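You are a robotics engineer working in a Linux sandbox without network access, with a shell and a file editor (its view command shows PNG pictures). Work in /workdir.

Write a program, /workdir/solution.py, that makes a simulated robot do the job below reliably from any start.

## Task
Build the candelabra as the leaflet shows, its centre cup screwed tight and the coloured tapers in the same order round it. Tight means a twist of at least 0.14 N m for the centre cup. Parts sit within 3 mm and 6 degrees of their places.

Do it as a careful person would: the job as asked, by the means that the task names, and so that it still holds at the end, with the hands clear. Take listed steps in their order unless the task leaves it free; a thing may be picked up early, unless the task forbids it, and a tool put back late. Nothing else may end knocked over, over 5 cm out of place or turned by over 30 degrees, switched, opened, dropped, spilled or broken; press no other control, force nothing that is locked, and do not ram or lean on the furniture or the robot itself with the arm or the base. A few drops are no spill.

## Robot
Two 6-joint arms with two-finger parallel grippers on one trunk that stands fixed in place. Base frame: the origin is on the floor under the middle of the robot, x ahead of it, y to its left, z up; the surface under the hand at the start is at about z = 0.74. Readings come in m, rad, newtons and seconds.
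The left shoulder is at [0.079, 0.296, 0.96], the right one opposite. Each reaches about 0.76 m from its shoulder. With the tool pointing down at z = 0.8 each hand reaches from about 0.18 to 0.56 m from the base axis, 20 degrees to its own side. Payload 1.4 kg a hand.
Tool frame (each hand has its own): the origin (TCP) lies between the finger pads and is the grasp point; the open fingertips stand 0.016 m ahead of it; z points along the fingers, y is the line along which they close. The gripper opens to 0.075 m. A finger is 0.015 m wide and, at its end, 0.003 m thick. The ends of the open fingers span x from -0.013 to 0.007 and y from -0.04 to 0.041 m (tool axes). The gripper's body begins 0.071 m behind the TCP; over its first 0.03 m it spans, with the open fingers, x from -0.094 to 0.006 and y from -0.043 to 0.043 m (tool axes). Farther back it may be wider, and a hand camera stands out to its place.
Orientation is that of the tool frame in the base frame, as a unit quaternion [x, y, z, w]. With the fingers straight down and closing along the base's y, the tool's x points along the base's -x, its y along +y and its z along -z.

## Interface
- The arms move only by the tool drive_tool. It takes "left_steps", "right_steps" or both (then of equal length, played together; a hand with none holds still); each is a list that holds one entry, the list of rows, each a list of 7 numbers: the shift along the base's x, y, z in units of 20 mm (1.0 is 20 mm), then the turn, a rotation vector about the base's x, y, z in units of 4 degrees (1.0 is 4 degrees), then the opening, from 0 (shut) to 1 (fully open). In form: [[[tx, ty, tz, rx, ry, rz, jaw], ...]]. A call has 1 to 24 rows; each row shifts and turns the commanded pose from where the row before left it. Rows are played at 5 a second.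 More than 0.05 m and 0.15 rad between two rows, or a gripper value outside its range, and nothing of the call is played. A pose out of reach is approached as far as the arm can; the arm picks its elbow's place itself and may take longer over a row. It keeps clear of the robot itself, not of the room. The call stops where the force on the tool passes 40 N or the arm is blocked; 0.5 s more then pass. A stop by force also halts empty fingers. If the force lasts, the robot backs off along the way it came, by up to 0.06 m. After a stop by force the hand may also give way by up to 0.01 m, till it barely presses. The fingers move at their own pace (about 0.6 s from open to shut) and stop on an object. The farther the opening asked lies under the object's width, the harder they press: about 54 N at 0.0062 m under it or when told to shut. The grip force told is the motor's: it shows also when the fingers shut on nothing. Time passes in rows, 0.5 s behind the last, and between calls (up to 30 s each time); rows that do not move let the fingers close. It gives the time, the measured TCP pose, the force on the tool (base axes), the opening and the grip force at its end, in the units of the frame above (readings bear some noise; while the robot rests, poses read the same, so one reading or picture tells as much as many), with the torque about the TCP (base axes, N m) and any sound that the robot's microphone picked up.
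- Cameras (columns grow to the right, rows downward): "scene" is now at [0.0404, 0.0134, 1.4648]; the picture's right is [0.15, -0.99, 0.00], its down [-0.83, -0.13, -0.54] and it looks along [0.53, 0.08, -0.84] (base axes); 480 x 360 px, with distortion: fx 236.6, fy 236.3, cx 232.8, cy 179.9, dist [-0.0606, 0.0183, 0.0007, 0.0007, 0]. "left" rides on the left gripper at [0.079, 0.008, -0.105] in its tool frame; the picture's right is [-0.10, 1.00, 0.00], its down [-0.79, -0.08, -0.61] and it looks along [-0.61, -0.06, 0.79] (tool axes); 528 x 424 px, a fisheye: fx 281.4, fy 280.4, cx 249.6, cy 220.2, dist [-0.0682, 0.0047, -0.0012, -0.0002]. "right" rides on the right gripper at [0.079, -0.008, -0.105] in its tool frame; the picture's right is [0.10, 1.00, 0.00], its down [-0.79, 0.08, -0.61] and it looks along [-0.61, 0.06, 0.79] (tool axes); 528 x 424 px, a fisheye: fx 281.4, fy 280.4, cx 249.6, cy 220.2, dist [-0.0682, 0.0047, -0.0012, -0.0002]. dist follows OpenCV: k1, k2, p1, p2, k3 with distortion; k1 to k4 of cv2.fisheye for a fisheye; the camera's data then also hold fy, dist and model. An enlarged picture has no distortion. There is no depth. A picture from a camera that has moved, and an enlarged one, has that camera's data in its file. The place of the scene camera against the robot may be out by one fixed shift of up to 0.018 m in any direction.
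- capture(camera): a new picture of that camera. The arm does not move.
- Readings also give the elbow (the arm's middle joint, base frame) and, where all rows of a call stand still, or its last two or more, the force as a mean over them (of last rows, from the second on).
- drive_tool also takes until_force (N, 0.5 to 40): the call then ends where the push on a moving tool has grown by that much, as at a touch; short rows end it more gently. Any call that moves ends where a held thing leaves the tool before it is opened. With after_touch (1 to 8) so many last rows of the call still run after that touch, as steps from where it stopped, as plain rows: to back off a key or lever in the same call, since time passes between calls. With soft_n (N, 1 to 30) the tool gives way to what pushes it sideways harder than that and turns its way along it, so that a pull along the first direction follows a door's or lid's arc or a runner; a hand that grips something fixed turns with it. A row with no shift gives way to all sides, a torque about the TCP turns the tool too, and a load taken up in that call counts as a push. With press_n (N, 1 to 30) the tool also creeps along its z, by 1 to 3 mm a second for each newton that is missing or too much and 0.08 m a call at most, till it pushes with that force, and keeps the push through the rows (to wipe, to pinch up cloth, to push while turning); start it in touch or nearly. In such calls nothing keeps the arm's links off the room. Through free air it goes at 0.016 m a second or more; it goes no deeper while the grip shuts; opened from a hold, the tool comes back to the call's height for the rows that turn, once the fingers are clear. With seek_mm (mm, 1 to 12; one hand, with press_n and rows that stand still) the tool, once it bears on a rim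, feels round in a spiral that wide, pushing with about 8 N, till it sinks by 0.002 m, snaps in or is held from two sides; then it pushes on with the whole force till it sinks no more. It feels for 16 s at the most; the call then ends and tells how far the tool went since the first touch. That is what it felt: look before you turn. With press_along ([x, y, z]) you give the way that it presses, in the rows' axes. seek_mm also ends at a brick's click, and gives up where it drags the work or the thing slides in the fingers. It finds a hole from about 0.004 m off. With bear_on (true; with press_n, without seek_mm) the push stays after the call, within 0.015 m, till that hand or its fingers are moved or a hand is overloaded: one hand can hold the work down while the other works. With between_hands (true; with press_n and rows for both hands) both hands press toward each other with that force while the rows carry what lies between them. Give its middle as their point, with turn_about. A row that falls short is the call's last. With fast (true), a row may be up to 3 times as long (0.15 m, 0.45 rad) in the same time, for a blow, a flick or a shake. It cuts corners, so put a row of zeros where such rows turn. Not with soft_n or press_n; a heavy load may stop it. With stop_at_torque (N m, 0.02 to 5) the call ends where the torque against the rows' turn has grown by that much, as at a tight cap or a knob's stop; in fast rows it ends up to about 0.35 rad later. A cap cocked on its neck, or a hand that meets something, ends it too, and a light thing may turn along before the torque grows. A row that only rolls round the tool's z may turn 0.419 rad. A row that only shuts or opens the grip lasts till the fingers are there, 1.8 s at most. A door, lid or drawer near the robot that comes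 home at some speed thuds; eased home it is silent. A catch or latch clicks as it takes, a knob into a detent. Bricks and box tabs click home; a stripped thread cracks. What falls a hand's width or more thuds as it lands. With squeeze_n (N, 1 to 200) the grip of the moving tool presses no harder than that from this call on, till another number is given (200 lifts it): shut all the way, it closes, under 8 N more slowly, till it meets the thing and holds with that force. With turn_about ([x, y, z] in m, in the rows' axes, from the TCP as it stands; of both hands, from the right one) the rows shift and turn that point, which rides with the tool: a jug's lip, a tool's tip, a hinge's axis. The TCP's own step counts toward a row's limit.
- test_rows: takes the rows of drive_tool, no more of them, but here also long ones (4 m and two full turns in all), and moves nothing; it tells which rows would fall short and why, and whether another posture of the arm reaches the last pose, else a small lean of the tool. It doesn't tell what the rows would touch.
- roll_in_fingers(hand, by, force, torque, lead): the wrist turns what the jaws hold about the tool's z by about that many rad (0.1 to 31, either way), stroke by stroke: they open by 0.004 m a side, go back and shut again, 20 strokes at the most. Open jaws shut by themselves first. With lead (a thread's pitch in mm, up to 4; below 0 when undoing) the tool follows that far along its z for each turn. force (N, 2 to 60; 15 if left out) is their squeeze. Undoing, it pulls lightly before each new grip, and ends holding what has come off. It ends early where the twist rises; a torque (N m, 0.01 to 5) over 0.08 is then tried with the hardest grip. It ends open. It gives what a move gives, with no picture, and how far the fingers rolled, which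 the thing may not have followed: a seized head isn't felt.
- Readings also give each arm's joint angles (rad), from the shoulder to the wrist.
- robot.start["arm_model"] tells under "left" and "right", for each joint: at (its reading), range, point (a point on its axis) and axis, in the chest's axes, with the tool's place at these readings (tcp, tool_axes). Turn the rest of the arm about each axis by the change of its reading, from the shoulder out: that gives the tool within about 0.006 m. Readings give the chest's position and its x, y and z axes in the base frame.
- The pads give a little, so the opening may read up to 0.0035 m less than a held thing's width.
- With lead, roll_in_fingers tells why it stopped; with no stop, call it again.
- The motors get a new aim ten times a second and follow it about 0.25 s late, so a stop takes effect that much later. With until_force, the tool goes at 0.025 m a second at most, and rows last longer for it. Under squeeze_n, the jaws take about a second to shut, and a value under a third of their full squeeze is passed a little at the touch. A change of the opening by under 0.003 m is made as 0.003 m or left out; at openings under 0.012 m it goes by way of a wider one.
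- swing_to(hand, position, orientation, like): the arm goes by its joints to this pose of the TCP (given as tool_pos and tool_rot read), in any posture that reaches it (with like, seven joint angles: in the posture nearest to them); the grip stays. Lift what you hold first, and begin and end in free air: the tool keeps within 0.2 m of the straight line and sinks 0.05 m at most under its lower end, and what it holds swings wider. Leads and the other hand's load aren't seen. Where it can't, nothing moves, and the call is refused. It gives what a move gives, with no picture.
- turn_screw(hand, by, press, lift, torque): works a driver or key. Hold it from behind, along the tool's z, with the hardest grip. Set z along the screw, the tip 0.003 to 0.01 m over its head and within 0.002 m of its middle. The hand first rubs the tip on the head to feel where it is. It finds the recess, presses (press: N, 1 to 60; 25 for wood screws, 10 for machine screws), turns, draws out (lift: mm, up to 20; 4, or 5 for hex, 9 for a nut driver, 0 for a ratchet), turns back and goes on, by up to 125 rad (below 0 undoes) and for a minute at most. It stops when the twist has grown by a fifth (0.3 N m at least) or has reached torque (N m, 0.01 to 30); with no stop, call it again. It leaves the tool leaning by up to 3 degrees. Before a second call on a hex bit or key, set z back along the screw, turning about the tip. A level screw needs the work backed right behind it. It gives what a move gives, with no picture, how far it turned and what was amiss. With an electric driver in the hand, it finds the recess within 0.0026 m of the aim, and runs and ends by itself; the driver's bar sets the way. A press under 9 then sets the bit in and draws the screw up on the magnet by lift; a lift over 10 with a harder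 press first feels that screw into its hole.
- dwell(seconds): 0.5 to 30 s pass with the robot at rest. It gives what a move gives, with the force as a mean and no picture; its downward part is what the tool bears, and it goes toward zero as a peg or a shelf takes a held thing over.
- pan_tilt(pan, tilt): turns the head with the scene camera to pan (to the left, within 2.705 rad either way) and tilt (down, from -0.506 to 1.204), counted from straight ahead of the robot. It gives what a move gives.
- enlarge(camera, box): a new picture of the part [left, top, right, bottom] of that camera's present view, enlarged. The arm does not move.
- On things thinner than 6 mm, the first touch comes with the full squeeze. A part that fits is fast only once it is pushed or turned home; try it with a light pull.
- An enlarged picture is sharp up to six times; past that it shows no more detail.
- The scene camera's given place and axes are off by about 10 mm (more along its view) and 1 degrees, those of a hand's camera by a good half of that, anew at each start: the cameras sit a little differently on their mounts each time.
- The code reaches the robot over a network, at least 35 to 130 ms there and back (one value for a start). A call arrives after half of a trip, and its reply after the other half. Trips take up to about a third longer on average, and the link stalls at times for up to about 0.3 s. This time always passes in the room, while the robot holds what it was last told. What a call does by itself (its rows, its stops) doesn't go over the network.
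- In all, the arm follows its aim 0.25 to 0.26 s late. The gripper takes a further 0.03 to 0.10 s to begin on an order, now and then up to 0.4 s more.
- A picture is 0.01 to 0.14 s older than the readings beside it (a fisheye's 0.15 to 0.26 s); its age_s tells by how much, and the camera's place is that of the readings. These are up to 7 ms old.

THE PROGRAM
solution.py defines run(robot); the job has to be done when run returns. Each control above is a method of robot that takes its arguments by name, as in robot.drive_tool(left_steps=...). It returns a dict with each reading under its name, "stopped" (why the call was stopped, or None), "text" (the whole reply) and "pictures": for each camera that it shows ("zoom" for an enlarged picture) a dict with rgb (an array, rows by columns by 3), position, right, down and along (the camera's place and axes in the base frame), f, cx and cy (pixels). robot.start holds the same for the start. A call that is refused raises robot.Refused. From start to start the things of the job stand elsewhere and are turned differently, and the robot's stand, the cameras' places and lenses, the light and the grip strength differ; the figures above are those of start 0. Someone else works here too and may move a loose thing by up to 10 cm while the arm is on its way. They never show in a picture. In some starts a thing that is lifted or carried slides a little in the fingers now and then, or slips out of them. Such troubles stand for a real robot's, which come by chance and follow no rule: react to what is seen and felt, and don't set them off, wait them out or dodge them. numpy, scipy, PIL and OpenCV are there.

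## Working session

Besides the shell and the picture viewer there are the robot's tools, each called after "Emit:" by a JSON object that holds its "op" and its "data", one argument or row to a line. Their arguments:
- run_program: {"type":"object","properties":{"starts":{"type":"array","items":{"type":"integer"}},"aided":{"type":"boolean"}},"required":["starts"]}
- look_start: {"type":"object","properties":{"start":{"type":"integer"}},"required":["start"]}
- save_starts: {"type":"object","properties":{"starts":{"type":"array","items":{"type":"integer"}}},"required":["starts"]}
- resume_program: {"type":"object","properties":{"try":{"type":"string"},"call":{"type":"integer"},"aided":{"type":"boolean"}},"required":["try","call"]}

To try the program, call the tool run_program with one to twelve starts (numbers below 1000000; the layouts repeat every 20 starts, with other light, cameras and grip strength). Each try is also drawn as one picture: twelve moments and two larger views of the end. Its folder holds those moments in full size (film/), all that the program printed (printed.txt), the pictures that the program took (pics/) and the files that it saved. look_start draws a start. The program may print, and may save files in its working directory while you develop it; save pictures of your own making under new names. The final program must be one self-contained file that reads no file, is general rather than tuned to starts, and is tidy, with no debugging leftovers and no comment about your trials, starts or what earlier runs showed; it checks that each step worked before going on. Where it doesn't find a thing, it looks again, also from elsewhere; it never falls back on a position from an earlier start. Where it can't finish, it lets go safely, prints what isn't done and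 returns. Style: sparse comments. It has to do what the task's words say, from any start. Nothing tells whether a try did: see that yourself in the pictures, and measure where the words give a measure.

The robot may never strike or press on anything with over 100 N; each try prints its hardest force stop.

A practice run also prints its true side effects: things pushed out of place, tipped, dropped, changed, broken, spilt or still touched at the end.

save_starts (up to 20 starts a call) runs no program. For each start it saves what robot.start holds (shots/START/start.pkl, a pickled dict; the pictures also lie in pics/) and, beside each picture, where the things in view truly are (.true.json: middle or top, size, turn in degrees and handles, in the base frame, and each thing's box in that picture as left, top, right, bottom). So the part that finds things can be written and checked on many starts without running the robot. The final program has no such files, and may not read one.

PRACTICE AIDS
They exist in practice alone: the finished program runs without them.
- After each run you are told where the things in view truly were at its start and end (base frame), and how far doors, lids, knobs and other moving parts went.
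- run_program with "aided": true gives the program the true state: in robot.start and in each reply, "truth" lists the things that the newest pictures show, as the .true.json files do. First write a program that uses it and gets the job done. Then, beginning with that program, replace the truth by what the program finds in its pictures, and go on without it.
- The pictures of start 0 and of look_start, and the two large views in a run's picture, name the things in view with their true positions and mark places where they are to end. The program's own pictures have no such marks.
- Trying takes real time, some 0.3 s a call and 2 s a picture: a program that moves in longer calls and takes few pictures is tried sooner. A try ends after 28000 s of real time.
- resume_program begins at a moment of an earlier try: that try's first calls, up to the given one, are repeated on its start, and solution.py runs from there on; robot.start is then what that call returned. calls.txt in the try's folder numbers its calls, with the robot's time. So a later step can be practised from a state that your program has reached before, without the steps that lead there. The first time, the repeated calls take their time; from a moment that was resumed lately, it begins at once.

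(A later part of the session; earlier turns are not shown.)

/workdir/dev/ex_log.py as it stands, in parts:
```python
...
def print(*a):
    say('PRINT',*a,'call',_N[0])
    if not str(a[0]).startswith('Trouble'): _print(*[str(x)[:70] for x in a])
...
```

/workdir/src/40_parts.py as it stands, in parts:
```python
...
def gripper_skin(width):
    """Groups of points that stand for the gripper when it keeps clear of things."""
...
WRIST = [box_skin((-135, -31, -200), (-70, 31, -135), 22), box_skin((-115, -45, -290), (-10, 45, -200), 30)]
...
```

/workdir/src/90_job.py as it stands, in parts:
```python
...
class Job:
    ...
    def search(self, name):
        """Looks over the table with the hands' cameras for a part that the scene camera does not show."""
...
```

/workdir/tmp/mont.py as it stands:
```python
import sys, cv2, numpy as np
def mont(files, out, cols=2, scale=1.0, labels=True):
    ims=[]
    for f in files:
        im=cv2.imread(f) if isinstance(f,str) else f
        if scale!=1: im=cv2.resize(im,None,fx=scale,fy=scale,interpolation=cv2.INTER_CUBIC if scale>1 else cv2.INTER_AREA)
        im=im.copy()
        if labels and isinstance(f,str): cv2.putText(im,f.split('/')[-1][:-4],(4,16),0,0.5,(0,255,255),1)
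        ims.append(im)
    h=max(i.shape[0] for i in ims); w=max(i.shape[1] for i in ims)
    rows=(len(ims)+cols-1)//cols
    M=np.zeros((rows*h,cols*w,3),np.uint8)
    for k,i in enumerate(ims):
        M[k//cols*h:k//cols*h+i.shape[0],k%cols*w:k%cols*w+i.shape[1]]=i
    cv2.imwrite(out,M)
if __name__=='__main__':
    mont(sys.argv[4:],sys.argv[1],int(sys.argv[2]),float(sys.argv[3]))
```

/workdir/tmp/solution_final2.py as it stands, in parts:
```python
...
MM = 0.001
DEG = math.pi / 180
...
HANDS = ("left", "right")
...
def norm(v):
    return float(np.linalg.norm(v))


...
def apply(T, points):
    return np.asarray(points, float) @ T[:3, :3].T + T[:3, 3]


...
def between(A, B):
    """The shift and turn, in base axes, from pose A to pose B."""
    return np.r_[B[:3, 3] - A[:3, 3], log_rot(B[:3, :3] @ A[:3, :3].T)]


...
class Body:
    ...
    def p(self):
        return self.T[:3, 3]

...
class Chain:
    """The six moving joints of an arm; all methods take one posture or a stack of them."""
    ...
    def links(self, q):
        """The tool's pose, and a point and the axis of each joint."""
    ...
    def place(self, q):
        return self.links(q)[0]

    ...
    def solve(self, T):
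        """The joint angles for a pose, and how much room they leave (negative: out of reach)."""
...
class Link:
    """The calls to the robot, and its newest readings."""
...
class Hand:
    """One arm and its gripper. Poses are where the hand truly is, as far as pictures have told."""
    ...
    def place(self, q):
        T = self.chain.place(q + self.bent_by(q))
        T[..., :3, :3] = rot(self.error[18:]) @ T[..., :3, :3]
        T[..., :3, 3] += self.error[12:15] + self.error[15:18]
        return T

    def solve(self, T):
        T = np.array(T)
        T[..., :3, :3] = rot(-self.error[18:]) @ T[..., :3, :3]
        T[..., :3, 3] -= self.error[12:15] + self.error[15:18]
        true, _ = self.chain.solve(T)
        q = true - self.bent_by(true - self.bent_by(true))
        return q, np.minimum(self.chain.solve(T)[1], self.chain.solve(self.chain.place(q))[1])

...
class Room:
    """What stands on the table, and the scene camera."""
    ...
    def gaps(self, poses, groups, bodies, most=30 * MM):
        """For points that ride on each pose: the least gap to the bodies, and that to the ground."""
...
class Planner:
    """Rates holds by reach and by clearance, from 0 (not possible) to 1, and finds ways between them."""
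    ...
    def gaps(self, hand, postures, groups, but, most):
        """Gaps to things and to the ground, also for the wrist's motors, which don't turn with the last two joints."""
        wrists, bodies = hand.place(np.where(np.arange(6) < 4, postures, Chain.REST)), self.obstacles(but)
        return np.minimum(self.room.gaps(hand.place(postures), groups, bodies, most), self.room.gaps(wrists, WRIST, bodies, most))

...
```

```bash
cd /workdir && cat > dev/ex_reach.py <<'EOF'
def run(robot):
    import re, json
    link = Link(robot)
    out = []
    for side, sign in (("left", 1), ("right", -1)):
        hand = Hand(link, side)
        rng = np.random.default_rng(1)
        n = 0
        while n < (45 if side == "left" else 20):
            q = np.radians([0, rng.uniform(-10, 100), rng.uniform(20, 130), rng.uniform(0, 85), rng.uniform(65, 115), rng.uniform(-80, 80)])
            T = hand.chain.place(q)
            if not (0.76 < T[2, 3] < 1.05 and T[2, 2] < -0.3 and hand.chain.solve(T)[1] > 0.05):
                continue
            n += 1
            swings = np.arange(42, 108, 4)
            qs = np.vstack([np.linspace(hand.q, q + [sign * 38 * DEG, 0, 0, 0, 0, 0], 8)] + [q + [sign * s * DEG, 0, 0, 0, 0, 0] for s in swings])
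            path = hand.chain.place(qs)
            scale = np.repeat([20 * MM, 4 * DEG], 3)
            rows = [[float(v) for v in between(a, b) / scale] + [1.0] for a, b in zip(path, path[1:])]
            try:
                text = robot.test_rows(**{side + "_steps": [rows]})["text"]
            except robot.Refused as r:
                text = "refused %s" % r
            m = re.search(r"\(row (\d+): ([^;]*)", text)
            out.append((side, qs[int(m.group(1))].tolist() if m else qs[-1].tolist(), int(m.group(1)) if m else -1, m.group(2) if m else text[:60]))
    json.dump(out, open("reach.json", "w"))
EOF
python3 dev/build.py dev/ex_reach.py; grep -n "DISH\b\|DISH_\|UPTURNED" src/40_parts.py; sed -n '/^def finger_sections/,/^WRIST/p' src/40_parts.py; ls dev; cat dev/ex_fall.py dev/ex_log.py
```

```text
9:DISH_HEIGHT, DISH_RADIUS, TAPER_RADIUS = 12.2, 27.6, 10.25
64:    shape.turned([(14.4, 0), (26.3, 0), (DISH_RADIUS, DISH_HEIGHT), (25, DISH_HEIGHT), (24.3, 1.4), (14.4, 1.4), (14.4, 0)],
68:    return shape.rod((0, 0, 0), (0, 0, DISH_HEIGHT), DISH_RADIUS).done()
128:DISH = dish_shape((DISH_RADIUS, DISH_HEIGHT, CREASE), (25, DISH_HEIGHT, HOLE))
129:UPTURNED = dish_shape((26.3, 0, CREASE))
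132:SORTS = [("arm", ARM, 5), ("centre cup", CENTRE_CUP, 1), ("dish", DISH, 6), ("dish", UPTURNED, 6)]
def finger_sections(width, side):
    return np.array([[(x, side * (width / 2 + y), z) for x, y in ((x0, inner), (x0, out0), (x1, out1), (x1, inner))]
                     for z, x0, x1, inner, out0, out1 in FINGER]) * MM


@functools.lru_cache(None)
def gripper_shape(width):
    shape = Shape(black_tint, 2 * MM)
    for side in (-1, 1):
        sections = finger_sections(width, side)
        shape.path(sections[0], OUTLINE, True)
        for a, b in zip(sections, sections[1:]):
            shape.block(np.vstack([a, b]), None)
            for k in range(4):
                shape.path([a[k], b[k]], OUTLINE)
    shape.box((-94, -43, -101), (6, 43, -63), None)
    shape.turned([(0, -101), (32, -101), (32, -290), (0, -290)], -44 * MM, plain=range(4))
    return shape.slab((-94, -62, -101), (6, 62, 16)).slab((-130, -45, -290), (92, 45, -90)).done()


def box_skin(low, high, spacing):
    return skin([np.array(list(itertools.product(*zip(low, high)))) * MM], spacing * MM)


@functools.lru_cache(None)
def gripper_skin(width):
    """Groups of points that stand for the gripper when it keeps clear of things."""
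    groups = []
    for side in (-1, 1):
        sections = finger_sections(width, side)
        pieces = [np.vstack(pair) for pair in zip(sections, sections[1:])]
        groups += [np.vstack([sections[0], skin(pieces[:3], 7 * MM)]), skin(pieces[3:], 15 * MM)]
    return groups + [box_skin((-94, -45, -101), (6, 45, -71), 18), box_skin((-80, -34, -200), (-10, 34, -101), 25),
                     box_skin((-12, -16, -125), (66, 16, -105), 18), box_skin((62, -25, -125), (97, 25, -88), 16)]


WRIST = [box_skin((-135, -31, -200), (-70, 31, -135), 22), box_skin((-115, -45, -290), (-10, 45, -200), 30)]
build.py
calib.py
devlib.py
ed.py
ex_base.py
ex_cup.py
ex_fall.py
ex_flip.py
ex_log.py
ex_reach.py
ex_survey.py
ex_t.py
full.py
ov.py
params.py
replay.py
sliptest.py
sm.py
smoke.py
state.py
svtest.py
taptest.py
tiptest.py
zoom.py
_put_in=Worker.put_in; _FELL={}; _RNG=[]
def _falling(self,place,spin):
    h,part=self.hand,self.hand.held
    if not _RNG: _RNG.append(np.random.default_rng(int(abs(h.q.sum()*1e6))))
    rng=_RNG[0]; chance={'centre cup':1,'arm':.0,'dish':.05,'white':.5}.get(part.name,.45)
    if part.name not in _FELL:
        if part.name!='dish': _FELL[part.name]=1
        if rng.random()<chance:
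            _FELL[part.name]=1
            path=np.vstack([h.q,self.planner.route(h,shifted(place.T@spin,(self.grip.entry+Planner.HOVER)*UP)@inv(part.seat))])
            fine=np.vstack([np.linspace(a,b,30) for a,b in zip(path,path[1:])]); pts=h.place(fine)[:,:3,3]
            run=np.r_[0,np.cumsum(np.linalg.norm(np.diff(pts,axis=0),axis=1))]; n=int(np.searchsorted(run,min(rng.uniform(0,.11),.5*run[-1])))
            if n: h.follow(fine[1:n+1],still=1)
            say('FALL',part.name,_f(part.p,3)); h.open_to(75*MM); raise Stopped('staged fall')
    return _put_in(self,place,spin)
Worker.put_in=_falling
_take=Worker.take
def _t(self,part,hold,kind=None):
    if kind: say('SHIFT',part.name,self.hand.side,'plain' if kind is KINDS[part.name] else 'makeshift w%.0f'%(kind.width/MM),_f(part.middle(),3),'tilt %.0f'%(tilt_of(part.T)/DEG),'pad',_f(apply(hold,PAD)/MM,0),'lean %.0f'%(180-tilt_of(part.T@hold)/DEG))
    return _take(self,part,hold,kind)
Worker.take=_t
_lay=Worker.lay_down
def _l(self,T): say('LAY',_f(T[:3,3],3),'tilt %.0f'%(tilt_of(T)/DEG)); return _lay(self,T)
Worker.lay_down=_l
import pickle, time, traceback, os
_LOG=open('log.txt','w'); _N=[0]; _POSES=[]; _CALLS=[]; _SENDS=[]; _T0=time.time()
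def say(*a): _LOG.write(' '.join(str(x) for x in a)+chr(10)); _LOG.flush()
def _f(v,n=1): return '['+' '.join('%.*f'%(n,x) for x in np.ravel(v))+']'
_call=Link.call
def _logged_call(self,name,**k):
    _N[0]+=1
    r=_call(self,name,**k); _CALLS.append((name,k,{**r,'pictures':{c:{a:b for a,b in d.items() if a!='rgb'} for c,d in r.get('pictures',{}).items()}}))
    if name not in ('enlarge',):
        side='right' if 'right_steps' in k or k.get('hand')=='right' else 'left'
        say('   #%d %s t=%.1f %s n=%s F=%s w=%.1f %s'%(_N[0],name,r.get('t',0),side[0],len(k.get(side+'_steps',[[]])[0]),_f(r.get(side+'_contact_force',[])),1e3*r.get(side+'_gripper_width',0),r.get('stopped') or ''), [l for l in r['text'].split(chr(10)) if 'sound' in l or 'reach' in l] if 'sound' in r['text'] or 'out of reach' in r['text'] else '')
    return r
Link.call=_logged_call
def _draw(fit,name):
    ims=[]
    for pic in fit.pictures:
        im=np.ascontiguousarray(pic.rgb[...,::-1]).copy()
        for e in fit.edges:
            if e.picture is pic:
                for p,w in zip(e.view()[0],e.linear(1.0)[1]):
                    cv2.circle(im,(int(p[0]*16),int(p[1]*16)),10,(255,0,255) if w>.5 else (255,60,0),-1,cv2.LINE_AA,4)
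        cv2.putText(im,name,(4,16),0,.5,(0,0,255),1); ims.append(im)
    H=max(i.shape[0] for i in ims); cv2.imwrite('o%s.jpg'%name.split()[0],np.hstack([np.pad(i,((0,H-i.shape[0]),(0,0),(0,0))) for i in ims]),[1,88])
_look=Worker.look; _grade=Fit.grade; _LAST=[None]
def _g(self): _grade(self); _LAST[0]=self
Fit.grade=_g
_restore=Fit.restore
def _logged_look(self,target,*a,**k):
    h=self.hand; T0=h.T.copy(); rel0=inv(h.T)@target.T; seat0=h.held.seat.copy() if h.held else None; t=time.process_time()
    state=[(b.name,b.T.copy(),b.doubt,None if not b.on else (self.room.boards+self.room.parts+[h.body]).index(b.on) if b.on in self.room.boards+self.room.parts+[h.body] else -2,None if b.seat is None else b.seat.copy()) for b in self.room.boards+self.room.parts]
    rec=dict(state=state,side=h.side,q=h.q.copy(),error=h.error.copy(),doubt=h.doubt.copy(),mount=h.view.mount,width=h.width,target=(self.room.boards+self.room.parts).index(target),args=(a,k),call=_N[0]+1,lag=h.lag.copy(),T0=T0,held=h.held and h.held.name)
    ok=False
    try:
        r=_look(self,target,*a,**k); ok=True; return r
    finally:
        fit=_LAST[0]; d=between(rel0,inv(h.T)@target.T); rec.update(ok=ok,T=h.T.copy()); _POSES.append(rec)
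        rec['cam']=_CALLS[rec['call']-1][2]['pictures'].get('zoom',{}); rec['gain']=h.link.gains[h.side]; rec['gain2']=h.link.gains['scene']; rec['above']=_POSES2.get(_N[0])
        s='LOOK #%d %s %s moved %s %s'%(rec['call'],'ok' if ok else 'LOST',target.name,_f(d[:3]/MM),_f(d[3:]/DEG))
        if h.held: d=between(seat0,h.held.seat); s+=' held %s %s'%(_f(d[:3]/MM),_f(d[3:]/DEG))
        say(s,' '.join('%s%.2f/%d'%(b.name[:2],b.match,fit.sought[b]) for b in fit.shown[:5]),'%.1fs'%(time.process_time()-t))
        if not ok or len(_POSES)%3==0: _draw(fit,'%04d %s'%(rec['call'],target.name))
Worker.look=_logged_look
def _wrap(cls,name,show=None):
    f=getattr(cls,name)
    def g(self,*a,**k):
        if not show: say('>>',name,*[getattr(x,'name','') for x in a],'call',_N[0])
        r=f(self,*a,**k)
        if show: say('  ',name,show(self,r,*a))
        return r
    setattr(cls,name,g)
for _n in ('take','mount','slide_foot','screw','lay_down'): _wrap(Worker,_n)
_wrap(Worker,'mount',lambda s,r,p:'RESULT %s %s %s'%(p.name,'ok' if p.part else 'CROOKED',_f(between(p.part.on.T@p.part.seat,p.part.T)/np.repeat([MM,DEG],3)) if p.part else ''))
_wrap(Worker,'twist',lambda s,r,foot,a,*k:'%.0f z %.2f yaw %.1f tq %.2f'%(a/DEG,(s.hand.held.p[2]-foot.p[2])/MM,bearing(foot.T[:3,0])/DEG,s.hand.reading('torque')[2]))
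_wrap(Job,'next_move',lambda s,r,*a:'none' if not r else '%s %s at %s tilt %.0f lean %.0f -> %s'%(r[0].hand.side,r[1].name,_f(r[1].p,3),tilt_of(r[1].T)/DEG,180-tilt_of(r[2])/DEG,_f(r[3].T[:3,3],3)))
_mosaic=Room.mosaic; _MOS=[]
def _m(self,*a):
    p=_mosaic(self,*a); _MOS[:]=[p]; cv2.imwrite('m%04d.png'%_N[0],p.rgb[...,::-1]); _SURVEYS.append(dict(call=_N[0],f=p.f,centre=p.centre,mount=p.mount,head=self.head.T.copy(),parts=[(b.name,b.T.copy(),b.on and b.on.name) for b in self.parts])); return p
Room.mosaic=_m; _SURVEYS=[]
_survey=Job.survey
def _s(self,g):
    t=time.process_time(); _survey(self,g); pic=_MOS[-1]; fit=Fit([pic],self.room.parts,[],self.room.boards); fit.trace()
    for e in fit.edges: e.search(3)
    _draw(fit,'%04d survey'%_N[0]); _SURVEYS[-1]['found']=[(b.name,b.T.copy(),b.on and b.on.name) for b in self.room.parts]
    say('SURVEY call %d found %d members %d foot %s %.0f  %.0fs'%(_N[0],len(self.room.parts),len(self.members()),_f(self.foot.p,3),bearing(self.foot.T[:3,0])/DEG,time.process_time()-t),[p.name for p in self.tapers])
Job.survey=_s
_print=print
def print(*a):
    say('PRINT',*a,'call',_N[0])
    if not str(a[0]).startswith('Trouble'): _print(*[str(x)[:70] for x in a])
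def _off(self,r,place,spin,*a):
    part=self.hand.held; g=place.T@spin; tip=KINDS[part.name].tip
    return 'to %.1f: %s %s'%(np.ravel(a[0])[-1]/MM,_f((apply(inv(g),part.point(tip))-tip)/MM),_f(log_rot(g[:3,:3].T@part.T[:3,:3])/DEG))+(' R' if len(a)>2 and a[2] else ' C' if len(a)>2 else '')
_wrap(Worker,'lower',_off); _wrap(Worker,'wiggle',_off)
_above=Worker.from_above
def _ab(self,fit,pic,wanted):
    h=self.hand; rel=lambda:apply(inv(wanted[0].T),wanted[-1].point(KINDS[wanted[-1].name].tip)); p0=rel(); r=_above(self,fit,pic,wanted)
    _POSES2[_N[0]]=dict(head=self.room.head.T.copy(),mount=pic.mount,f=pic.f,centre=pic.centre)
    say('   above',r is not fit,_f((rel()-p0)/MM),' '.join('%s%.2f/%d'%(e.body.name[:2],e.linear(1.0)[1].mean(),len(e.local)) for e in r.edges if e.picture is pic and e.body in wanted)); return r
Worker.from_above=_ab; _POSES2={}
_wrap(Worker,'scan',lambda s,r,*a:str(r)); _wrap(Hand,'ease_off')
_wrap(Planner,'route',lambda s,r,*a:'%d nodes'%len(r))
_send=Hand.send
def _logged_send(self,aims,*a,**k):
    rec=dict(side=self.side,q0=self.q.copy(),lag0=self.lag.copy(),aims=np.array(aims),call=_N[0]+1,held=self.held and self.held.name); _SENDS.append(rec)
    try: return _send(self,aims,*a,**k)
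    finally: rec.update(q1=self.q.copy())
Hand.send=_logged_send
_run=run
def run(robot):
    try: _run(robot)
    except Exception: say(traceback.format_exc()); _print(traceback.format_exc()[-200:])
    pickle.dump(dict(surveys=_SURVEYS,looks=_POSES,calls=_CALLS,sends=_SENDS,start={k:v for k,v in robot.start.items() if k!='truth'}),open('looks.pkl','wb')); say('real',time.time()-_T0)
```

Emit:
{"op": "run_program", "data": {
  "starts": [103]
}}

```text
start 103: the program ran to its end; ended at 5 s after 65 calls; force stops 0; side effects: none; picture: runs/033_start103/film.png
truly, at the start (base frame, m): candelabra foot middle [0.516, 0.082, 0.794], turned -45.0 degrees; candelabra arm middle [0.341, 0.357, 0.78], turned 90.0 degrees; candelabra arm middle [0.393, 0.357, 0.78], turned 90.0 degrees; candelabra arm middle [0.445, 0.357, 0.78], turned 90.0 degrees; candelabra arm middle [0.497, 0.357, 0.78], turned 90.0 degrees; candelabra arm middle [0.603, 0.405, 0.765], turned -83.0 degrees; drip dish middle [0.341, -0.136, 0.754], turned -5.0 degrees; blue taper middle [0.558, -0.276, 0.807], turned -93.0 degrees; drip dish middle [0.338, -0.263, 0.754], turned -93.0 degrees; teal taper middle [0.502, -0.205, 0.807], turned -93.0 degrees; drip dish middle [0.333, -0.348, 0.754], turned -93.0 degrees; yellow taper middle [0.554, -0.344, 0.807], turned -93.0 degrees; drip dish middle [0.428, -0.183, 0.754], turned -93.0 degrees; orange taper middle [0.494, -0.34, 0.807], turned -93.0 degrees; drip dish middle [0.423, -0.268, 0.754], turned -93.0 degrees; pink taper middle [0.562, -0.208, 0.807], turned -93.0 degrees
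truly, at the end (base frame, m): candelabra foot middle [0.516, 0.082, 0.794], turned -45.0 degrees; candelabra arm middle [0.341, 0.357, 0.78], turned 90.0 degrees; candelabra arm middle [0.393, 0.357, 0.78], turned 90.0 degrees; candelabra arm middle [0.445, 0.357, 0.78], turned 90.0 degrees; candelabra arm middle [0.497, 0.357, 0.78], turned 90.0 degrees; candelabra arm middle [0.603, 0.405, 0.765], turned -83.0 degrees; drip dish middle [0.341, -0.136, 0.754], turned -5.0 degrees; blue taper middle [0.558, -0.276, 0.807], turned -93.0 degrees; drip dish middle [0.338, -0.263, 0.754], turned -93.0 degrees; teal taper middle [0.502, -0.205, 0.807], turned -93.0 degrees; drip dish middle [0.333, -0.348, 0.754], turned -93.0 degrees; yellow taper middle [0.554, -0.344, 0.807], turned -93.0 degrees; drip dish middle [0.428, -0.183, 0.754], turned -93.0 degrees; orange taper middle [0.494, -0.34, 0.807], turned -93.0 degrees; drip dish middle [0.423, -0.268, 0.754], turned -93.0 degrees; pink taper middle [0.562, -0.208, 0.807], turned -93.0 degrees
```

```bash
cd /workdir && cp tmp/solution_final2.py solution.py; ls runs | tail -2; cat > tmp/t10.py <<'EOF'
exec(open('/workdir/dev/devlib.py').read())
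class R:
    start=pickle.load(open('/workdir/shots/103/start.pkl','rb'))
link=Link(R()); hands={s:Hand(link,s) for s in HANDS}
out=json.load(open(sorted(glob.glob('/workdir/runs/*_start103/reach.json'))[-1]))
def seg(a,b,c):
    a,b=a[:2]-c,b[:2]-c; t=np.clip(-a@(b-a)/((b-a)@(b-a)),0,1); return norm(a+t*(b-a))
for side,q,row,why in out:
    q=np.array(q); T,p,_=hands[side].chain.links(q)
    print(side[0],row,np.degrees(q).round().astype(int),'elbow',p[2].round(2),'kn',p[3].round(2),'tcp',T[:3,3].round(2),'d %.3f'%min(seg(p[1],p[2],0),seg(p[2],p[3],0)),why[:40])
EOF
python3 tmp/t10.py
```

```text
032_start103
033_start103
l 13 [62 46 76 64 72 51] elbow [0.16 0.11 1.14] kn [ 0.27 -0.1   1.06] tcp [ 0.17 -0.09  0.85] d 0.194 the arm would meet the robot's body
l 23 [102  -1 114  73 109  -4] elbow [0.06 0.29 1.22] kn [0.01 0.04 1.18] tcp [0.08 0.1  0.96] d 0.042 the arm would meet the robot's body
l 15 [70 63 47 65 76 53] elbow [0.15 0.06 1.08] kn [ 0.23 -0.17  1.06] tcp [ 0.16 -0.19  0.83] d 0.159 the arm would meet the robot's body
l 22 [ 98  -3 111  14  84 -29] elbow [0.06 0.29 1.22] kn [0.02 0.05 1.21] tcp [ 0.   -0.14  1.05] d 0.051 the arm would meet the robot's body
l 15 [70 62 67 74 97 50] elbow [0.15 0.06 1.08] kn [ 0.22 -0.15  0.98] tcp [ 0.17 -0.04  0.76] d 0.159 the arm would meet the robot's body
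l 23 [102  28  80  17 115 -41] elbow [0.03 0.16 1.19] kn [-0.02 -0.09  1.18] tcp [ 0.04 -0.26  1.03] d 0.004 the arm would meet the robot's body
l 6 [ 38  48 108  65  84  -1] elbow [0.23 0.17 1.14] kn [0.35 0.07 0.93] tcp [0.19 0.18 0.79] d 0.272 the arm would meet the robot's body
l 22 [ 98  24  83  83 104  47] elbow [0.04 0.17 1.2 ] kn [ 0.01 -0.08  1.18] tcp [ 0.03 -0.01  0.95] d 0.018 the arm would meet the robot's body
l 16 [74 71 41 33 77 55] elbow [0.13 0.04 1.05] kn [ 0.2  -0.2   1.01] tcp [ 0.16 -0.33  0.81] d 0.140 the arm would meet the robot's body
l 7 [ 38  33 127  53 100   3] elbow [0.19 0.2  1.18] kn [0.3  0.11 0.97] tcp [0.18 0.24 0.8 ] d 0.273 the arm would meet the robot's body
l 10 [ 50  23 130  22 107  17] elbow [0.14 0.2  1.2 ] kn [0.25 0.08 1.01] tcp [0.26 0.12 0.77] d 0.239 the arm would meet the robot's body
l 18 [ 82  39  61  41  71 -44] elbow [0.09 0.12 1.16] kn [ 0.12 -0.13  1.18] tcp [ 0.12 -0.27  0.97] d 0.101 the arm would meet the other arm
l 16 [74 52 63 67 95 58] elbow [0.12 0.08 1.12] kn [ 0.19 -0.16  1.08] tcp [ 0.16 -0.13  0.83] d 0.140 the arm would meet the robot's body
l 23 [102  -2 126  46 104   5] elbow [0.06 0.29 1.22] kn [0.01 0.06 1.14] tcp [0.04 0.05 0.9 ] d 0.058 the arm would meet the robot's body
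l 17 [ 78   7 125  13  91 -57] elbow [0.07 0.25 1.22] kn [0.12 0.03 1.1 ] tcp [ 0.18 -0.08  0.89] d 0.121 the arm would meet the robot's body
l 16 [ 74  69  50  11  67 -52] elbow [0.13 0.04 1.06] kn [ 0.2  -0.19  0.99] tcp [ 0.22 -0.36  0.81] d 0.140 the arm would meet the robot's body
l 20 [ 90  -1 122  53  71 -62] elbow [0.06 0.28 1.22] kn [0.06 0.04 1.15] tcp [0.04 0.04 0.9 ] d 0.074 the arm would meet the robot's body
l 23 [102  20  81  47  90 -12] elbow [0.04 0.19 1.21] kn [-0.02 -0.06  1.22] tcp [-0.03 -0.15  0.99] d 0.004 the arm would meet the robot's body
l 23 [102  32  82  53  78 -16] elbow [0.03 0.14 1.18] kn [-0.03 -0.1   1.14] tcp [-0.05 -0.11  0.9 ] d 0.004 the arm would meet the robot's body
l 22 [ 98  20  83  68  78 -35] elbow [0.04 0.19 1.21] kn [ 0.01 -0.06  1.21] tcp [ 0.   -0.06  0.97] d 0.018 the arm would meet the robot's body
l 15 [70 47 73 46 76 45] elbow [0.13 0.1  1.14] kn [ 0.22 -0.13  1.07] tcp [ 0.16 -0.18  0.84] d 0.159 the arm would meet the robot's body
l 12 [ 58  21 120  44  80 -52] elbow [0.12 0.2  1.21] kn [0.23 0.03 1.05] tcp [0.21 0.08 0.81] d 0.210 the arm would meet the robot's body
l 19 [ 86  43  61  53  90 -74] elbow [0.07 0.1  1.15] kn [ 0.09 -0.15  1.15] tcp [ 0.14 -0.23  0.92] d 0.081 the arm would meet the other arm
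l 18 [82 32 94 17 83  7] elbow [0.08 0.14 1.18] kn [ 0.11 -0.09  1.09] tcp [ 0.1  -0.2   0.87] d 0.101 the arm would meet the robot's body
l 9 [ 46  29 124  69 114 -48] elbow [0.16 0.19 1.19] kn [0.28 0.07 1.  ] tcp [0.23 0.26 0.86] d 0.252 the arm would meet the robot's body
l 18 [ 82  42  62  52  78 -64] elbow [0.09 0.1  1.15] kn [ 0.12 -0.15  1.15] tcp [ 0.14 -0.22  0.92] d 0.101 the arm would meet the other arm
l 17 [ 78  42  90  33 114 -15] elbow [0.1  0.11 1.15] kn [ 0.15 -0.11  1.03] tcp [ 0.23 -0.11  0.81] d 0.121 the arm would meet the robot's body
l 14 [ 66  23 110  40  79 -34] elbow [0.11 0.19 1.2 ] kn [ 0.2  -0.01  1.08] tcp [ 0.19 -0.02  0.84] d 0.177 the arm would meet the robot's body
l 15 [ 70  13 129  62 108 -72] elbow [0.09 0.22 1.22] kn [0.15 0.04 1.06] tcp [0.21 0.17 0.87] d 0.159 the arm would meet the robot's body
l 18 [ 82  46  49  33  92 -55] elbow [0.09 0.09 1.14] kn [ 0.12 -0.16  1.18] tcp [ 0.19 -0.32  1.01] d 0.101 the arm would meet the other arm
l 17 [ 78  51  67  78 108 -45] elbow [0.11 0.08 1.13] kn [ 0.16 -0.16  1.06] tcp [ 0.22 -0.05  0.86] d 0.121 the arm would meet the robot's body
l 22 [ 98   8 121  13 103 -30] elbow [0.05 0.24 1.22] kn [0.02 0.02 1.11] tcp [ 0.06 -0.1   0.91] d 0.026 the arm would meet the robot's body
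l 21 [ 94  30  81  79  65 -54] elbow [0.05 0.15 1.19] kn [ 0.03 -0.1   1.16] tcp [-0.   -0.03  0.93] d 0.039 the arm would meet the robot's body
l 11 [ 54  30 117  18  93  44] elbow [0.15 0.18 1.19] kn [0.26 0.03 1.02] tcp [ 0.26 -0.01  0.77] d 0.225 the arm would meet the robot's body
l 23 [102  31  56  61  81  31] elbow [0.03 0.15 1.19] kn [-0.02 -0.09  1.26] tcp [-0.09 -0.17  1.04] d 0.004 the arm would meet the robot's body
l 6 [ 38  44 113  65  86   4] elbow [0.22 0.17 1.15] kn [0.34 0.08 0.95] tcp [0.18 0.19 0.8 ] d 0.272 the arm would meet the robot's body
l 15 [70 38 86 42 86 30] elbow [0.12 0.13 1.17] kn [ 0.2  -0.09  1.08] tcp [ 0.18 -0.12  0.84] d 0.159 the arm would meet the robot's body
l 22 [ 98  26  87  62  72 -28] elbow [0.04 0.16 1.2 ] kn [ 0.01 -0.08  1.16] tcp [-0.02 -0.06  0.92] d 0.018 the arm would meet the robot's body
l 16 [ 74  60  59  18  74 -69] elbow [0.13 0.06 1.09] kn [ 0.2  -0.17  1.03] tcp [ 0.23 -0.32  0.83] d 0.140 the arm would meet the robot's body
l 22 [ 98  16 100  41 104 -22] elbow [0.05 0.21 1.21] kn [ 0.01 -0.03  1.16] tcp [ 0.06 -0.1   0.94] d 0.018 the arm would meet the robot's body
l 17 [ 78  50  61  74 111  21] elbow [0.11 0.08 1.13] kn [ 0.16 -0.16  1.1 ] tcp [ 0.19 -0.1   0.87] d 0.121 the arm would meet the robot's body
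l 19 [ 86  27  96  19  83 -19] elbow [0.07 0.16 1.2 ] kn [ 0.09 -0.08  1.11] tcp [ 0.09 -0.2   0.9 ] d 0.081 the arm would meet the robot's body
l 6 [ 38  46 115  75 108  65] elbow [0.22 0.17 1.14] kn [0.33 0.08 0.93] tcp [0.17 0.23 0.81] d 0.272 the arm would meet the robot's body
l 15 [70 55 75  3 70  4] elbow [0.14 0.08 1.11] kn [ 0.22 -0.13  1.  ] tcp [ 0.21 -0.28  0.81] d 0.159 the arm would meet the robot's body
l 22 [98 14 86 45 87 13] elbow [0.05 0.22 1.22] kn [ 0.01 -0.03  1.23] tcp [-0.02 -0.13  1.01] d 0.018 the arm would meet the robot's body
r -1 [-106   46   76   64   72   51] elbow [ 0.   -0.5   1.14] kn [-0.06 -0.73  1.06] tcp [ 0.03 -0.71  0.85] d 0.324 every row is in reach
r -1 [-106   -1  114   73  109   -4] elbow [ 0.06 -0.31  1.22] kn [-0.01 -0.55  1.18] tcp [-0.05 -0.47  0.96] d 0.320 every row is in reach
r -1 [-106   63   47   65   76   53] elbow [-0.01 -0.54  1.08] kn [-0.08 -0.79  1.06] tcp [-0.   -0.8   0.83] d 0.324 every row is in reach
r -1 [-106   -3  111   14   84  -29] elbow [ 0.06 -0.31  1.22] kn [-0.01 -0.55  1.21] tcp [-0.06 -0.72  1.05] d 0.311 every row is in reach
r -1 [-106   62   67   74   97   50] elbow [-0.01 -0.54  1.08] kn [-0.07 -0.76  0.98] tcp [-0.02 -0.65  0.76] d 0.324 every row is in reach
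r -1 [-106   28   80   17  115  -41] elbow [ 0.02 -0.44  1.19] kn [-0.05 -0.68  1.18] tcp [-0.18 -0.8   1.03] d 0.324 every row is in reach
r 15 [-70  55 112  62  83  -8] elbow [ 0.14 -0.52  1.11] kn [ 0.18 -0.63  0.89] tcp [ 0.12 -0.43  0.76] d 0.326 the arm would meet the robot's body
r -1 [-106   24   83   83  104   47] elbow [ 0.02 -0.42  1.2 ] kn [-0.04 -0.67  1.18] tcp [-0.03 -0.59  0.95] d 0.324 every row is in reach
r -1 [-106   71   41   33   77   55] elbow [-0.01 -0.56  1.05] kn [-0.08 -0.8   1.01] tcp [-0.04 -0.93  0.81] d 0.324 every row is in reach
r 7 [-38  33 127  53 100   3] elbow [ 0.19 -0.4   1.18] kn [ 0.3  -0.49  0.97] tcp [ 0.15 -0.4   0.8 ] d 0.321 the arm would meet the robot's body
r -1 [-106   23  130   22  107   17] elbow [ 0.03 -0.42  1.2 ] kn [-0.02 -0.58  1.01] tcp [-0.05 -0.54  0.77] d 0.324 every row is in reach
r -1 [-106   39   61   41   71  -44] elbow [ 0.01 -0.48  1.16] kn [-0.06 -0.72  1.18] tcp [-0.07 -0.85  0.97] d 0.324 every row is in reach
r -1 [-106   52   63   67   95   58] elbow [-0.   -0.52  1.12] kn [-0.07 -0.76  1.08] tcp [-0.04 -0.73  0.83] d 0.324 every row is in reach
r -1 [-106   -2  126   46  104    5] elbow [ 0.06 -0.31  1.22] kn [-0.01 -0.54  1.14] tcp [-0.04 -0.53  0.9 ] d 0.317 every row is in reach
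r -1 [-106    7  125   13   91  -57] elbow [ 0.05 -0.35  1.22] kn [-0.02 -0.57  1.1 ] tcp [-0.08 -0.67  0.89] d 0.324 every row is in reach
r -1 [-106   69   50   11   67  -52] elbow [-0.01 -0.56  1.06] kn [-0.08 -0.79  0.99] tcp [-0.09 -0.96  0.81] d 0.324 every row is in reach
r -1 [-106   -1  122   53   71  -62] elbow [ 0.06 -0.31  1.22] kn [-0.01 -0.55  1.15] tcp [ 0.01 -0.56  0.9 ] d 0.320 every row is in reach
r -1 [-106   20   81   47   90  -12] elbow [ 0.03 -0.41  1.21] kn [-0.04 -0.65  1.22] tcp [-0.07 -0.73  0.99] d 0.324 every row is in reach
r -1 [-106   32   82   53   78  -16] elbow [ 0.02 -0.46  1.18] kn [-0.05 -0.69  1.14] tcp [-0.03 -0.71  0.9 ] d 0.324 every row is in reach
r -1 [-106   20   83   68   78  -35] elbow [ 0.03 -0.41  1.21] kn [-0.04 -0.65  1.21] tcp [-0.03 -0.65  0.97] d 0.324 every row is in reach
```

```bash
cd /workdir && cat > tmp/t10.py <<'EOF'
exec(open('/workdir/dev/devlib.py').read())
class R:
    start=pickle.load(open('/workdir/shots/103/start.pkl','rb'))
link=Link(R()); room=Room(link); hands={s:Hand(link,s) for s in HANDS}; pl=Planner(room,list(hands.values()))
out=json.load(open(sorted(glob.glob('/workdir/runs/*_start103/reach.json'))[-1]))
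out.append(('left',np.radians([76,65,53,78,116,-59.]),20,'body'))
rows=[]
for side,q,row,why in out:
    if 'body' not in why: continue
    h=hands[side]; q=np.array(q); T,p,_=h.chain.links(q)
    W=h.chain.place(np.where(np.arange(6)<4,q,Chain.REST))
    g=np.vstack([apply(T,x) for x in gripper_skin(75)]); w=np.vstack([apply(W,x) for x in WRIST])
    gap=pl.gaps(h,q[None],gripper_skin(75),None,.1)[0][0]
    rows.append((gap,side[0],row,np.degrees(q).round().astype(int),'grip',g[g[:,0].argmin()].round(3),'wrist',w[w[:,0].argmin()].round(3),'kn',p[3].round(3),'el',p[2].round(2)))
for r in sorted(rows,key=lambda r:r[0]): print('%.3f'%r[0],*r[1:])
EOF
python3 tmp/t10.py
```

```text
-0.161 l 23 [102  32  82  53  78 -16] grip [-0.129 -0.142  0.984] wrist [-0.085 -0.168  1.115] kn [-0.025 -0.101  1.138] el [0.03 0.14 1.18]
-0.142 l 23 [102  -2 126  46 104   5] grip [-0.04  -0.018  0.968] wrist [-0.052 -0.009  1.108] kn [0.008 0.057 1.136] el [0.06 0.29 1.22]
-0.142 l 22 [ 98  26  87  62  72 -28] grip [-0.101 -0.091  1.005] wrist [-0.048 -0.149  1.123] kn [ 0.006 -0.082  1.156] el [0.04 0.16 1.2 ]
-0.133 l 22 [ 98   8 121  13 103 -30] grip [-0.049 -0.097  0.975] wrist [-0.036 -0.057  1.125] kn [0.02  0.016 1.114] el [0.05 0.24 1.22]
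-0.130 l 21 [ 94  30  81  79  65 -54] grip [-0.075 -0.046  1.023] wrist [-0.018 -0.175  1.197] kn [ 0.032 -0.1    1.159] el [0.05 0.15 1.19]
-0.129 l 22 [ 98  24  83  83 104  47] grip [-0.084  0.04   1.056] wrist [-0.048 -0.149  1.218] kn [ 0.007 -0.077  1.182] el [0.04 0.17 1.2 ]
-0.129 l 20 [ 90  -1 122  53  71 -62] grip [-0.039  0.06   0.993] wrist [0.015 0.073 1.106] kn [0.06  0.043 1.149] el [0.06 0.28 1.22]
-0.119 l 22 [ 98  16 100  41 104 -22] grip [-0.048 -0.121  1.002] wrist [-0.043 -0.109  1.155] kn [ 0.013 -0.035  1.163] el [0.05 0.21 1.21]
-0.105 l 19 [ 86  27  96  19  83 -19] grip [ 0.01  -0.208  0.992] wrist [ 0.038 -0.023  1.13 ] kn [ 0.086 -0.078  1.113] el [0.07 0.16 1.2 ]
-0.104 l 22 [ 98  20  83  68  78 -35] grip [-0.089 -0.07   1.047] wrist [-0.045 -0.128  1.181] kn [ 0.01  -0.059  1.21 ] el [0.04 0.19 1.21]
-0.103 l 23 [102  -1 114  73 109  -4] grip [-0.045  0.024  1.126] wrist [-0.055 -0.024  1.225] kn [0.005 0.042 1.183] el [0.06 0.29 1.22]
-0.089 l 18 [82 32 94 17 83  7] grip [ 0.046 -0.167  0.923] wrist [ 0.062 -0.039  1.107] kn [ 0.115 -0.089  1.088] el [0.08 0.14 1.18]
-0.083 l 16 [74 52 63 67 95 58] grip [ 0.052 -0.137  0.951] wrist [ 0.138 -0.136  1.037] kn [ 0.191 -0.157  1.076] el [0.12 0.08 1.12]
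-0.078 l 23 [102  20  81  47  90 -12] grip [-0.109 -0.161  1.08 ] wrist [-0.077 -0.127  1.222] kn [-0.016 -0.056  1.219] el [0.04 0.19 1.21]
-0.073 l 17 [ 78   7 125  13  91 -57] grip [ 0.062 -0.06   0.948] wrist [0.062 0.076 1.123] kn [0.117 0.03  1.102] el [0.07 0.25 1.22]
-0.065 l 16 [74 71 41 33 77 55] grip [ 0.07  -0.257  0.88 ] wrist [ 0.144 -0.157  1.035] kn [ 0.203 -0.199  1.014] el [0.13 0.04 1.05]
-0.063 l 15 [70 62 67 74 97 50] grip [ 0.072 -0.067  0.851] wrist [ 0.166 -0.123  0.951] kn [ 0.224 -0.151  0.975] el [0.15 0.06 1.08]
-0.061 l 15 [70 47 73 46 76 45] grip [ 0.074 -0.126  0.93 ] wrist [ 0.159 -0.102  1.108] kn [ 0.216 -0.129  1.067] el [0.13 0.1  1.14]
-0.061 l 22 [98 14 86 45 87 13] grip [-0.071 -0.094  1.065] wrist [-0.042 -0.107  1.24 ] kn [ 0.013 -0.033  1.233] el [0.05 0.22 1.22]
-0.058 l 23 [102  28  80  17 115 -41] grip [-0.091 -0.128  1.146] wrist [-0.081 -0.148  1.214] kn [-0.022 -0.085  1.178] el [0.03 0.16 1.19]
-0.058 l 17 [ 78  50  61  74 111  21] grip [ 0.077 -0.044  0.972] wrist [ 0.107 -0.135  1.065] kn [ 0.158 -0.162  1.103] el [0.11 0.08 1.13]
-0.055 l 15 [70 63 47 65 76 53] grip [ 0.08  -0.173  0.932] wrist [ 0.178 -0.154  1.102] kn [ 0.233 -0.175  1.055] el [0.15 0.06 1.08]
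-0.048 l 15 [ 70  13 129  62 108 -72] grip [0.087 0.136 0.909] wrist [0.096 0.068 1.037] kn [0.155 0.039 1.06 ] el [0.09 0.22 1.22]
-0.048 l 15 [70 38 86 42 86 30] grip [ 0.087 -0.051  0.95 ] wrist [ 0.146 -0.067  1.122] kn [ 0.204 -0.094  1.082] el [0.12 0.13 1.17]
-0.041 l 22 [ 98  -3 111  14  84 -29] grip [-0.082 -0.093  1.122] wrist [-0.03  -0.02   1.246] kn [0.024 0.045 1.206] el [0.06 0.29 1.22]
-0.038 l 23 [102  31  56  61  81  31] grip [-0.131 -0.18   1.043] wrist [-0.083 -0.158  1.265] kn [-0.022 -0.088  1.261] el [0.03 0.15 1.19]
-0.037 l 17 [ 78  42  90  33 114 -15] grip [ 0.104 -0.16   0.98 ] wrist [ 0.094 -0.075  1.072] kn [ 0.147 -0.11   1.033] el [0.1  0.11 1.15]
-0.036 l 17 [ 78  51  67  78 108 -45] grip [ 0.099 -0.159  1.009] wrist [ 0.105 -0.127  1.035] kn [ 0.158 -0.16   1.064] el [0.11 0.08 1.13]
-0.028 l 13 [62 46 76 64 72 51] grip [ 0.107 -0.093  0.961] wrist [ 0.213 -0.084  1.027] kn [ 0.271 -0.097  1.063] el [0.16 0.11 1.14]
-0.016 l 20 [ 76  65  53  78 116 -59] grip [ 0.119 -0.176  0.95 ] wrist [ 0.128 -0.157  0.98 ] kn [ 0.182 -0.189  1.01 ] el [0.12 0.05 1.07]
-0.013 l 6 [ 38  46 115  75 108  65] grip [0.122 0.139 0.895] wrist [0.257 0.105 0.851] kn [0.333 0.084 0.933] el [0.22 0.17 1.14]
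-0.012 l 16 [ 74  69  50  11  67 -52] grip [ 0.123 -0.313  0.876] wrist [ 0.141 -0.145  0.994] kn [ 0.201 -0.19   0.987] el [0.13 0.04 1.06]
-0.012 l 14 [ 66  23 110  40  79 -34] grip [ 0.123 -0.076  0.918] wrist [0.143 0.004 1.126] kn [ 0.2   -0.014  1.082] el [0.11 0.19 1.2 ]
-0.008 l 7 [ 38  33 127  53 100   3] grip [0.127 0.222 0.917] wrist [0.231 0.109 0.957] kn [0.299 0.113 0.972] el [0.19 0.2  1.18]
-0.007 l 16 [ 74  60  59  18  74 -69] grip [ 0.128 -0.266  0.892] wrist [ 0.136 -0.129  1.039] kn [ 0.196 -0.173  1.026] el [0.13 0.06 1.09]
-0.004 l 12 [ 58  21 120  44  80 -52] grip [0.131 0.016 0.889] wrist [0.168 0.042 1.017] kn [0.226 0.034 1.055] el [0.12 0.2  1.21]
-0.003 l 10 [ 50  23 130  22 107  17] grip [0.132 0.137 0.868] wrist [0.187 0.079 1.057] kn [0.246 0.079 1.011] el [0.14 0.2  1.2 ]
-0.002 r 7 [-38  33 127  53 100   3] grip [ 0.117 -0.43   0.793] wrist [ 0.232 -0.491  0.957] kn [ 0.299 -0.487  0.972] el [ 0.19 -0.4   1.18]
0.002 l 11 [ 54  30 117  18  93  44] grip [0.137 0.    0.877] wrist [0.194 0.039 1.055] kn [0.257 0.029 1.016] el [0.15 0.18 1.19]
0.009 l 6 [ 38  44 113  65  86   4] grip [0.144 0.163 0.793] wrist [0.269 0.077 0.943] kn [0.338 0.08  0.95 ] el [0.22 0.17 1.15]
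0.019 l 6 [ 38  48 108  65  84  -1] grip [0.154 0.153 0.78 ] wrist [0.28  0.068 0.927] kn [0.349 0.071 0.935] el [0.23 0.17 1.14]
0.020 l 15 [70 55 75  3 70  4] grip [ 0.155 -0.242  0.86 ] wrist [ 0.156 -0.094  1.009] kn [ 0.218 -0.134  1.   ] el [0.14 0.08 1.11]
0.022 l 9 [ 46  29 124  69 114 -48] grip [0.157 0.166 0.86 ] wrist [0.209 0.081 0.991] kn [0.278 0.075 0.998] el [0.16 0.19 1.19]
0.026 r 15 [-70  55 112  62  83  -8] grip [ 0.071 -0.487  0.795] wrist [ 0.119 -0.594  0.887] kn [ 0.18  -0.628  0.888] el [ 0.14 -0.52  1.11]
```

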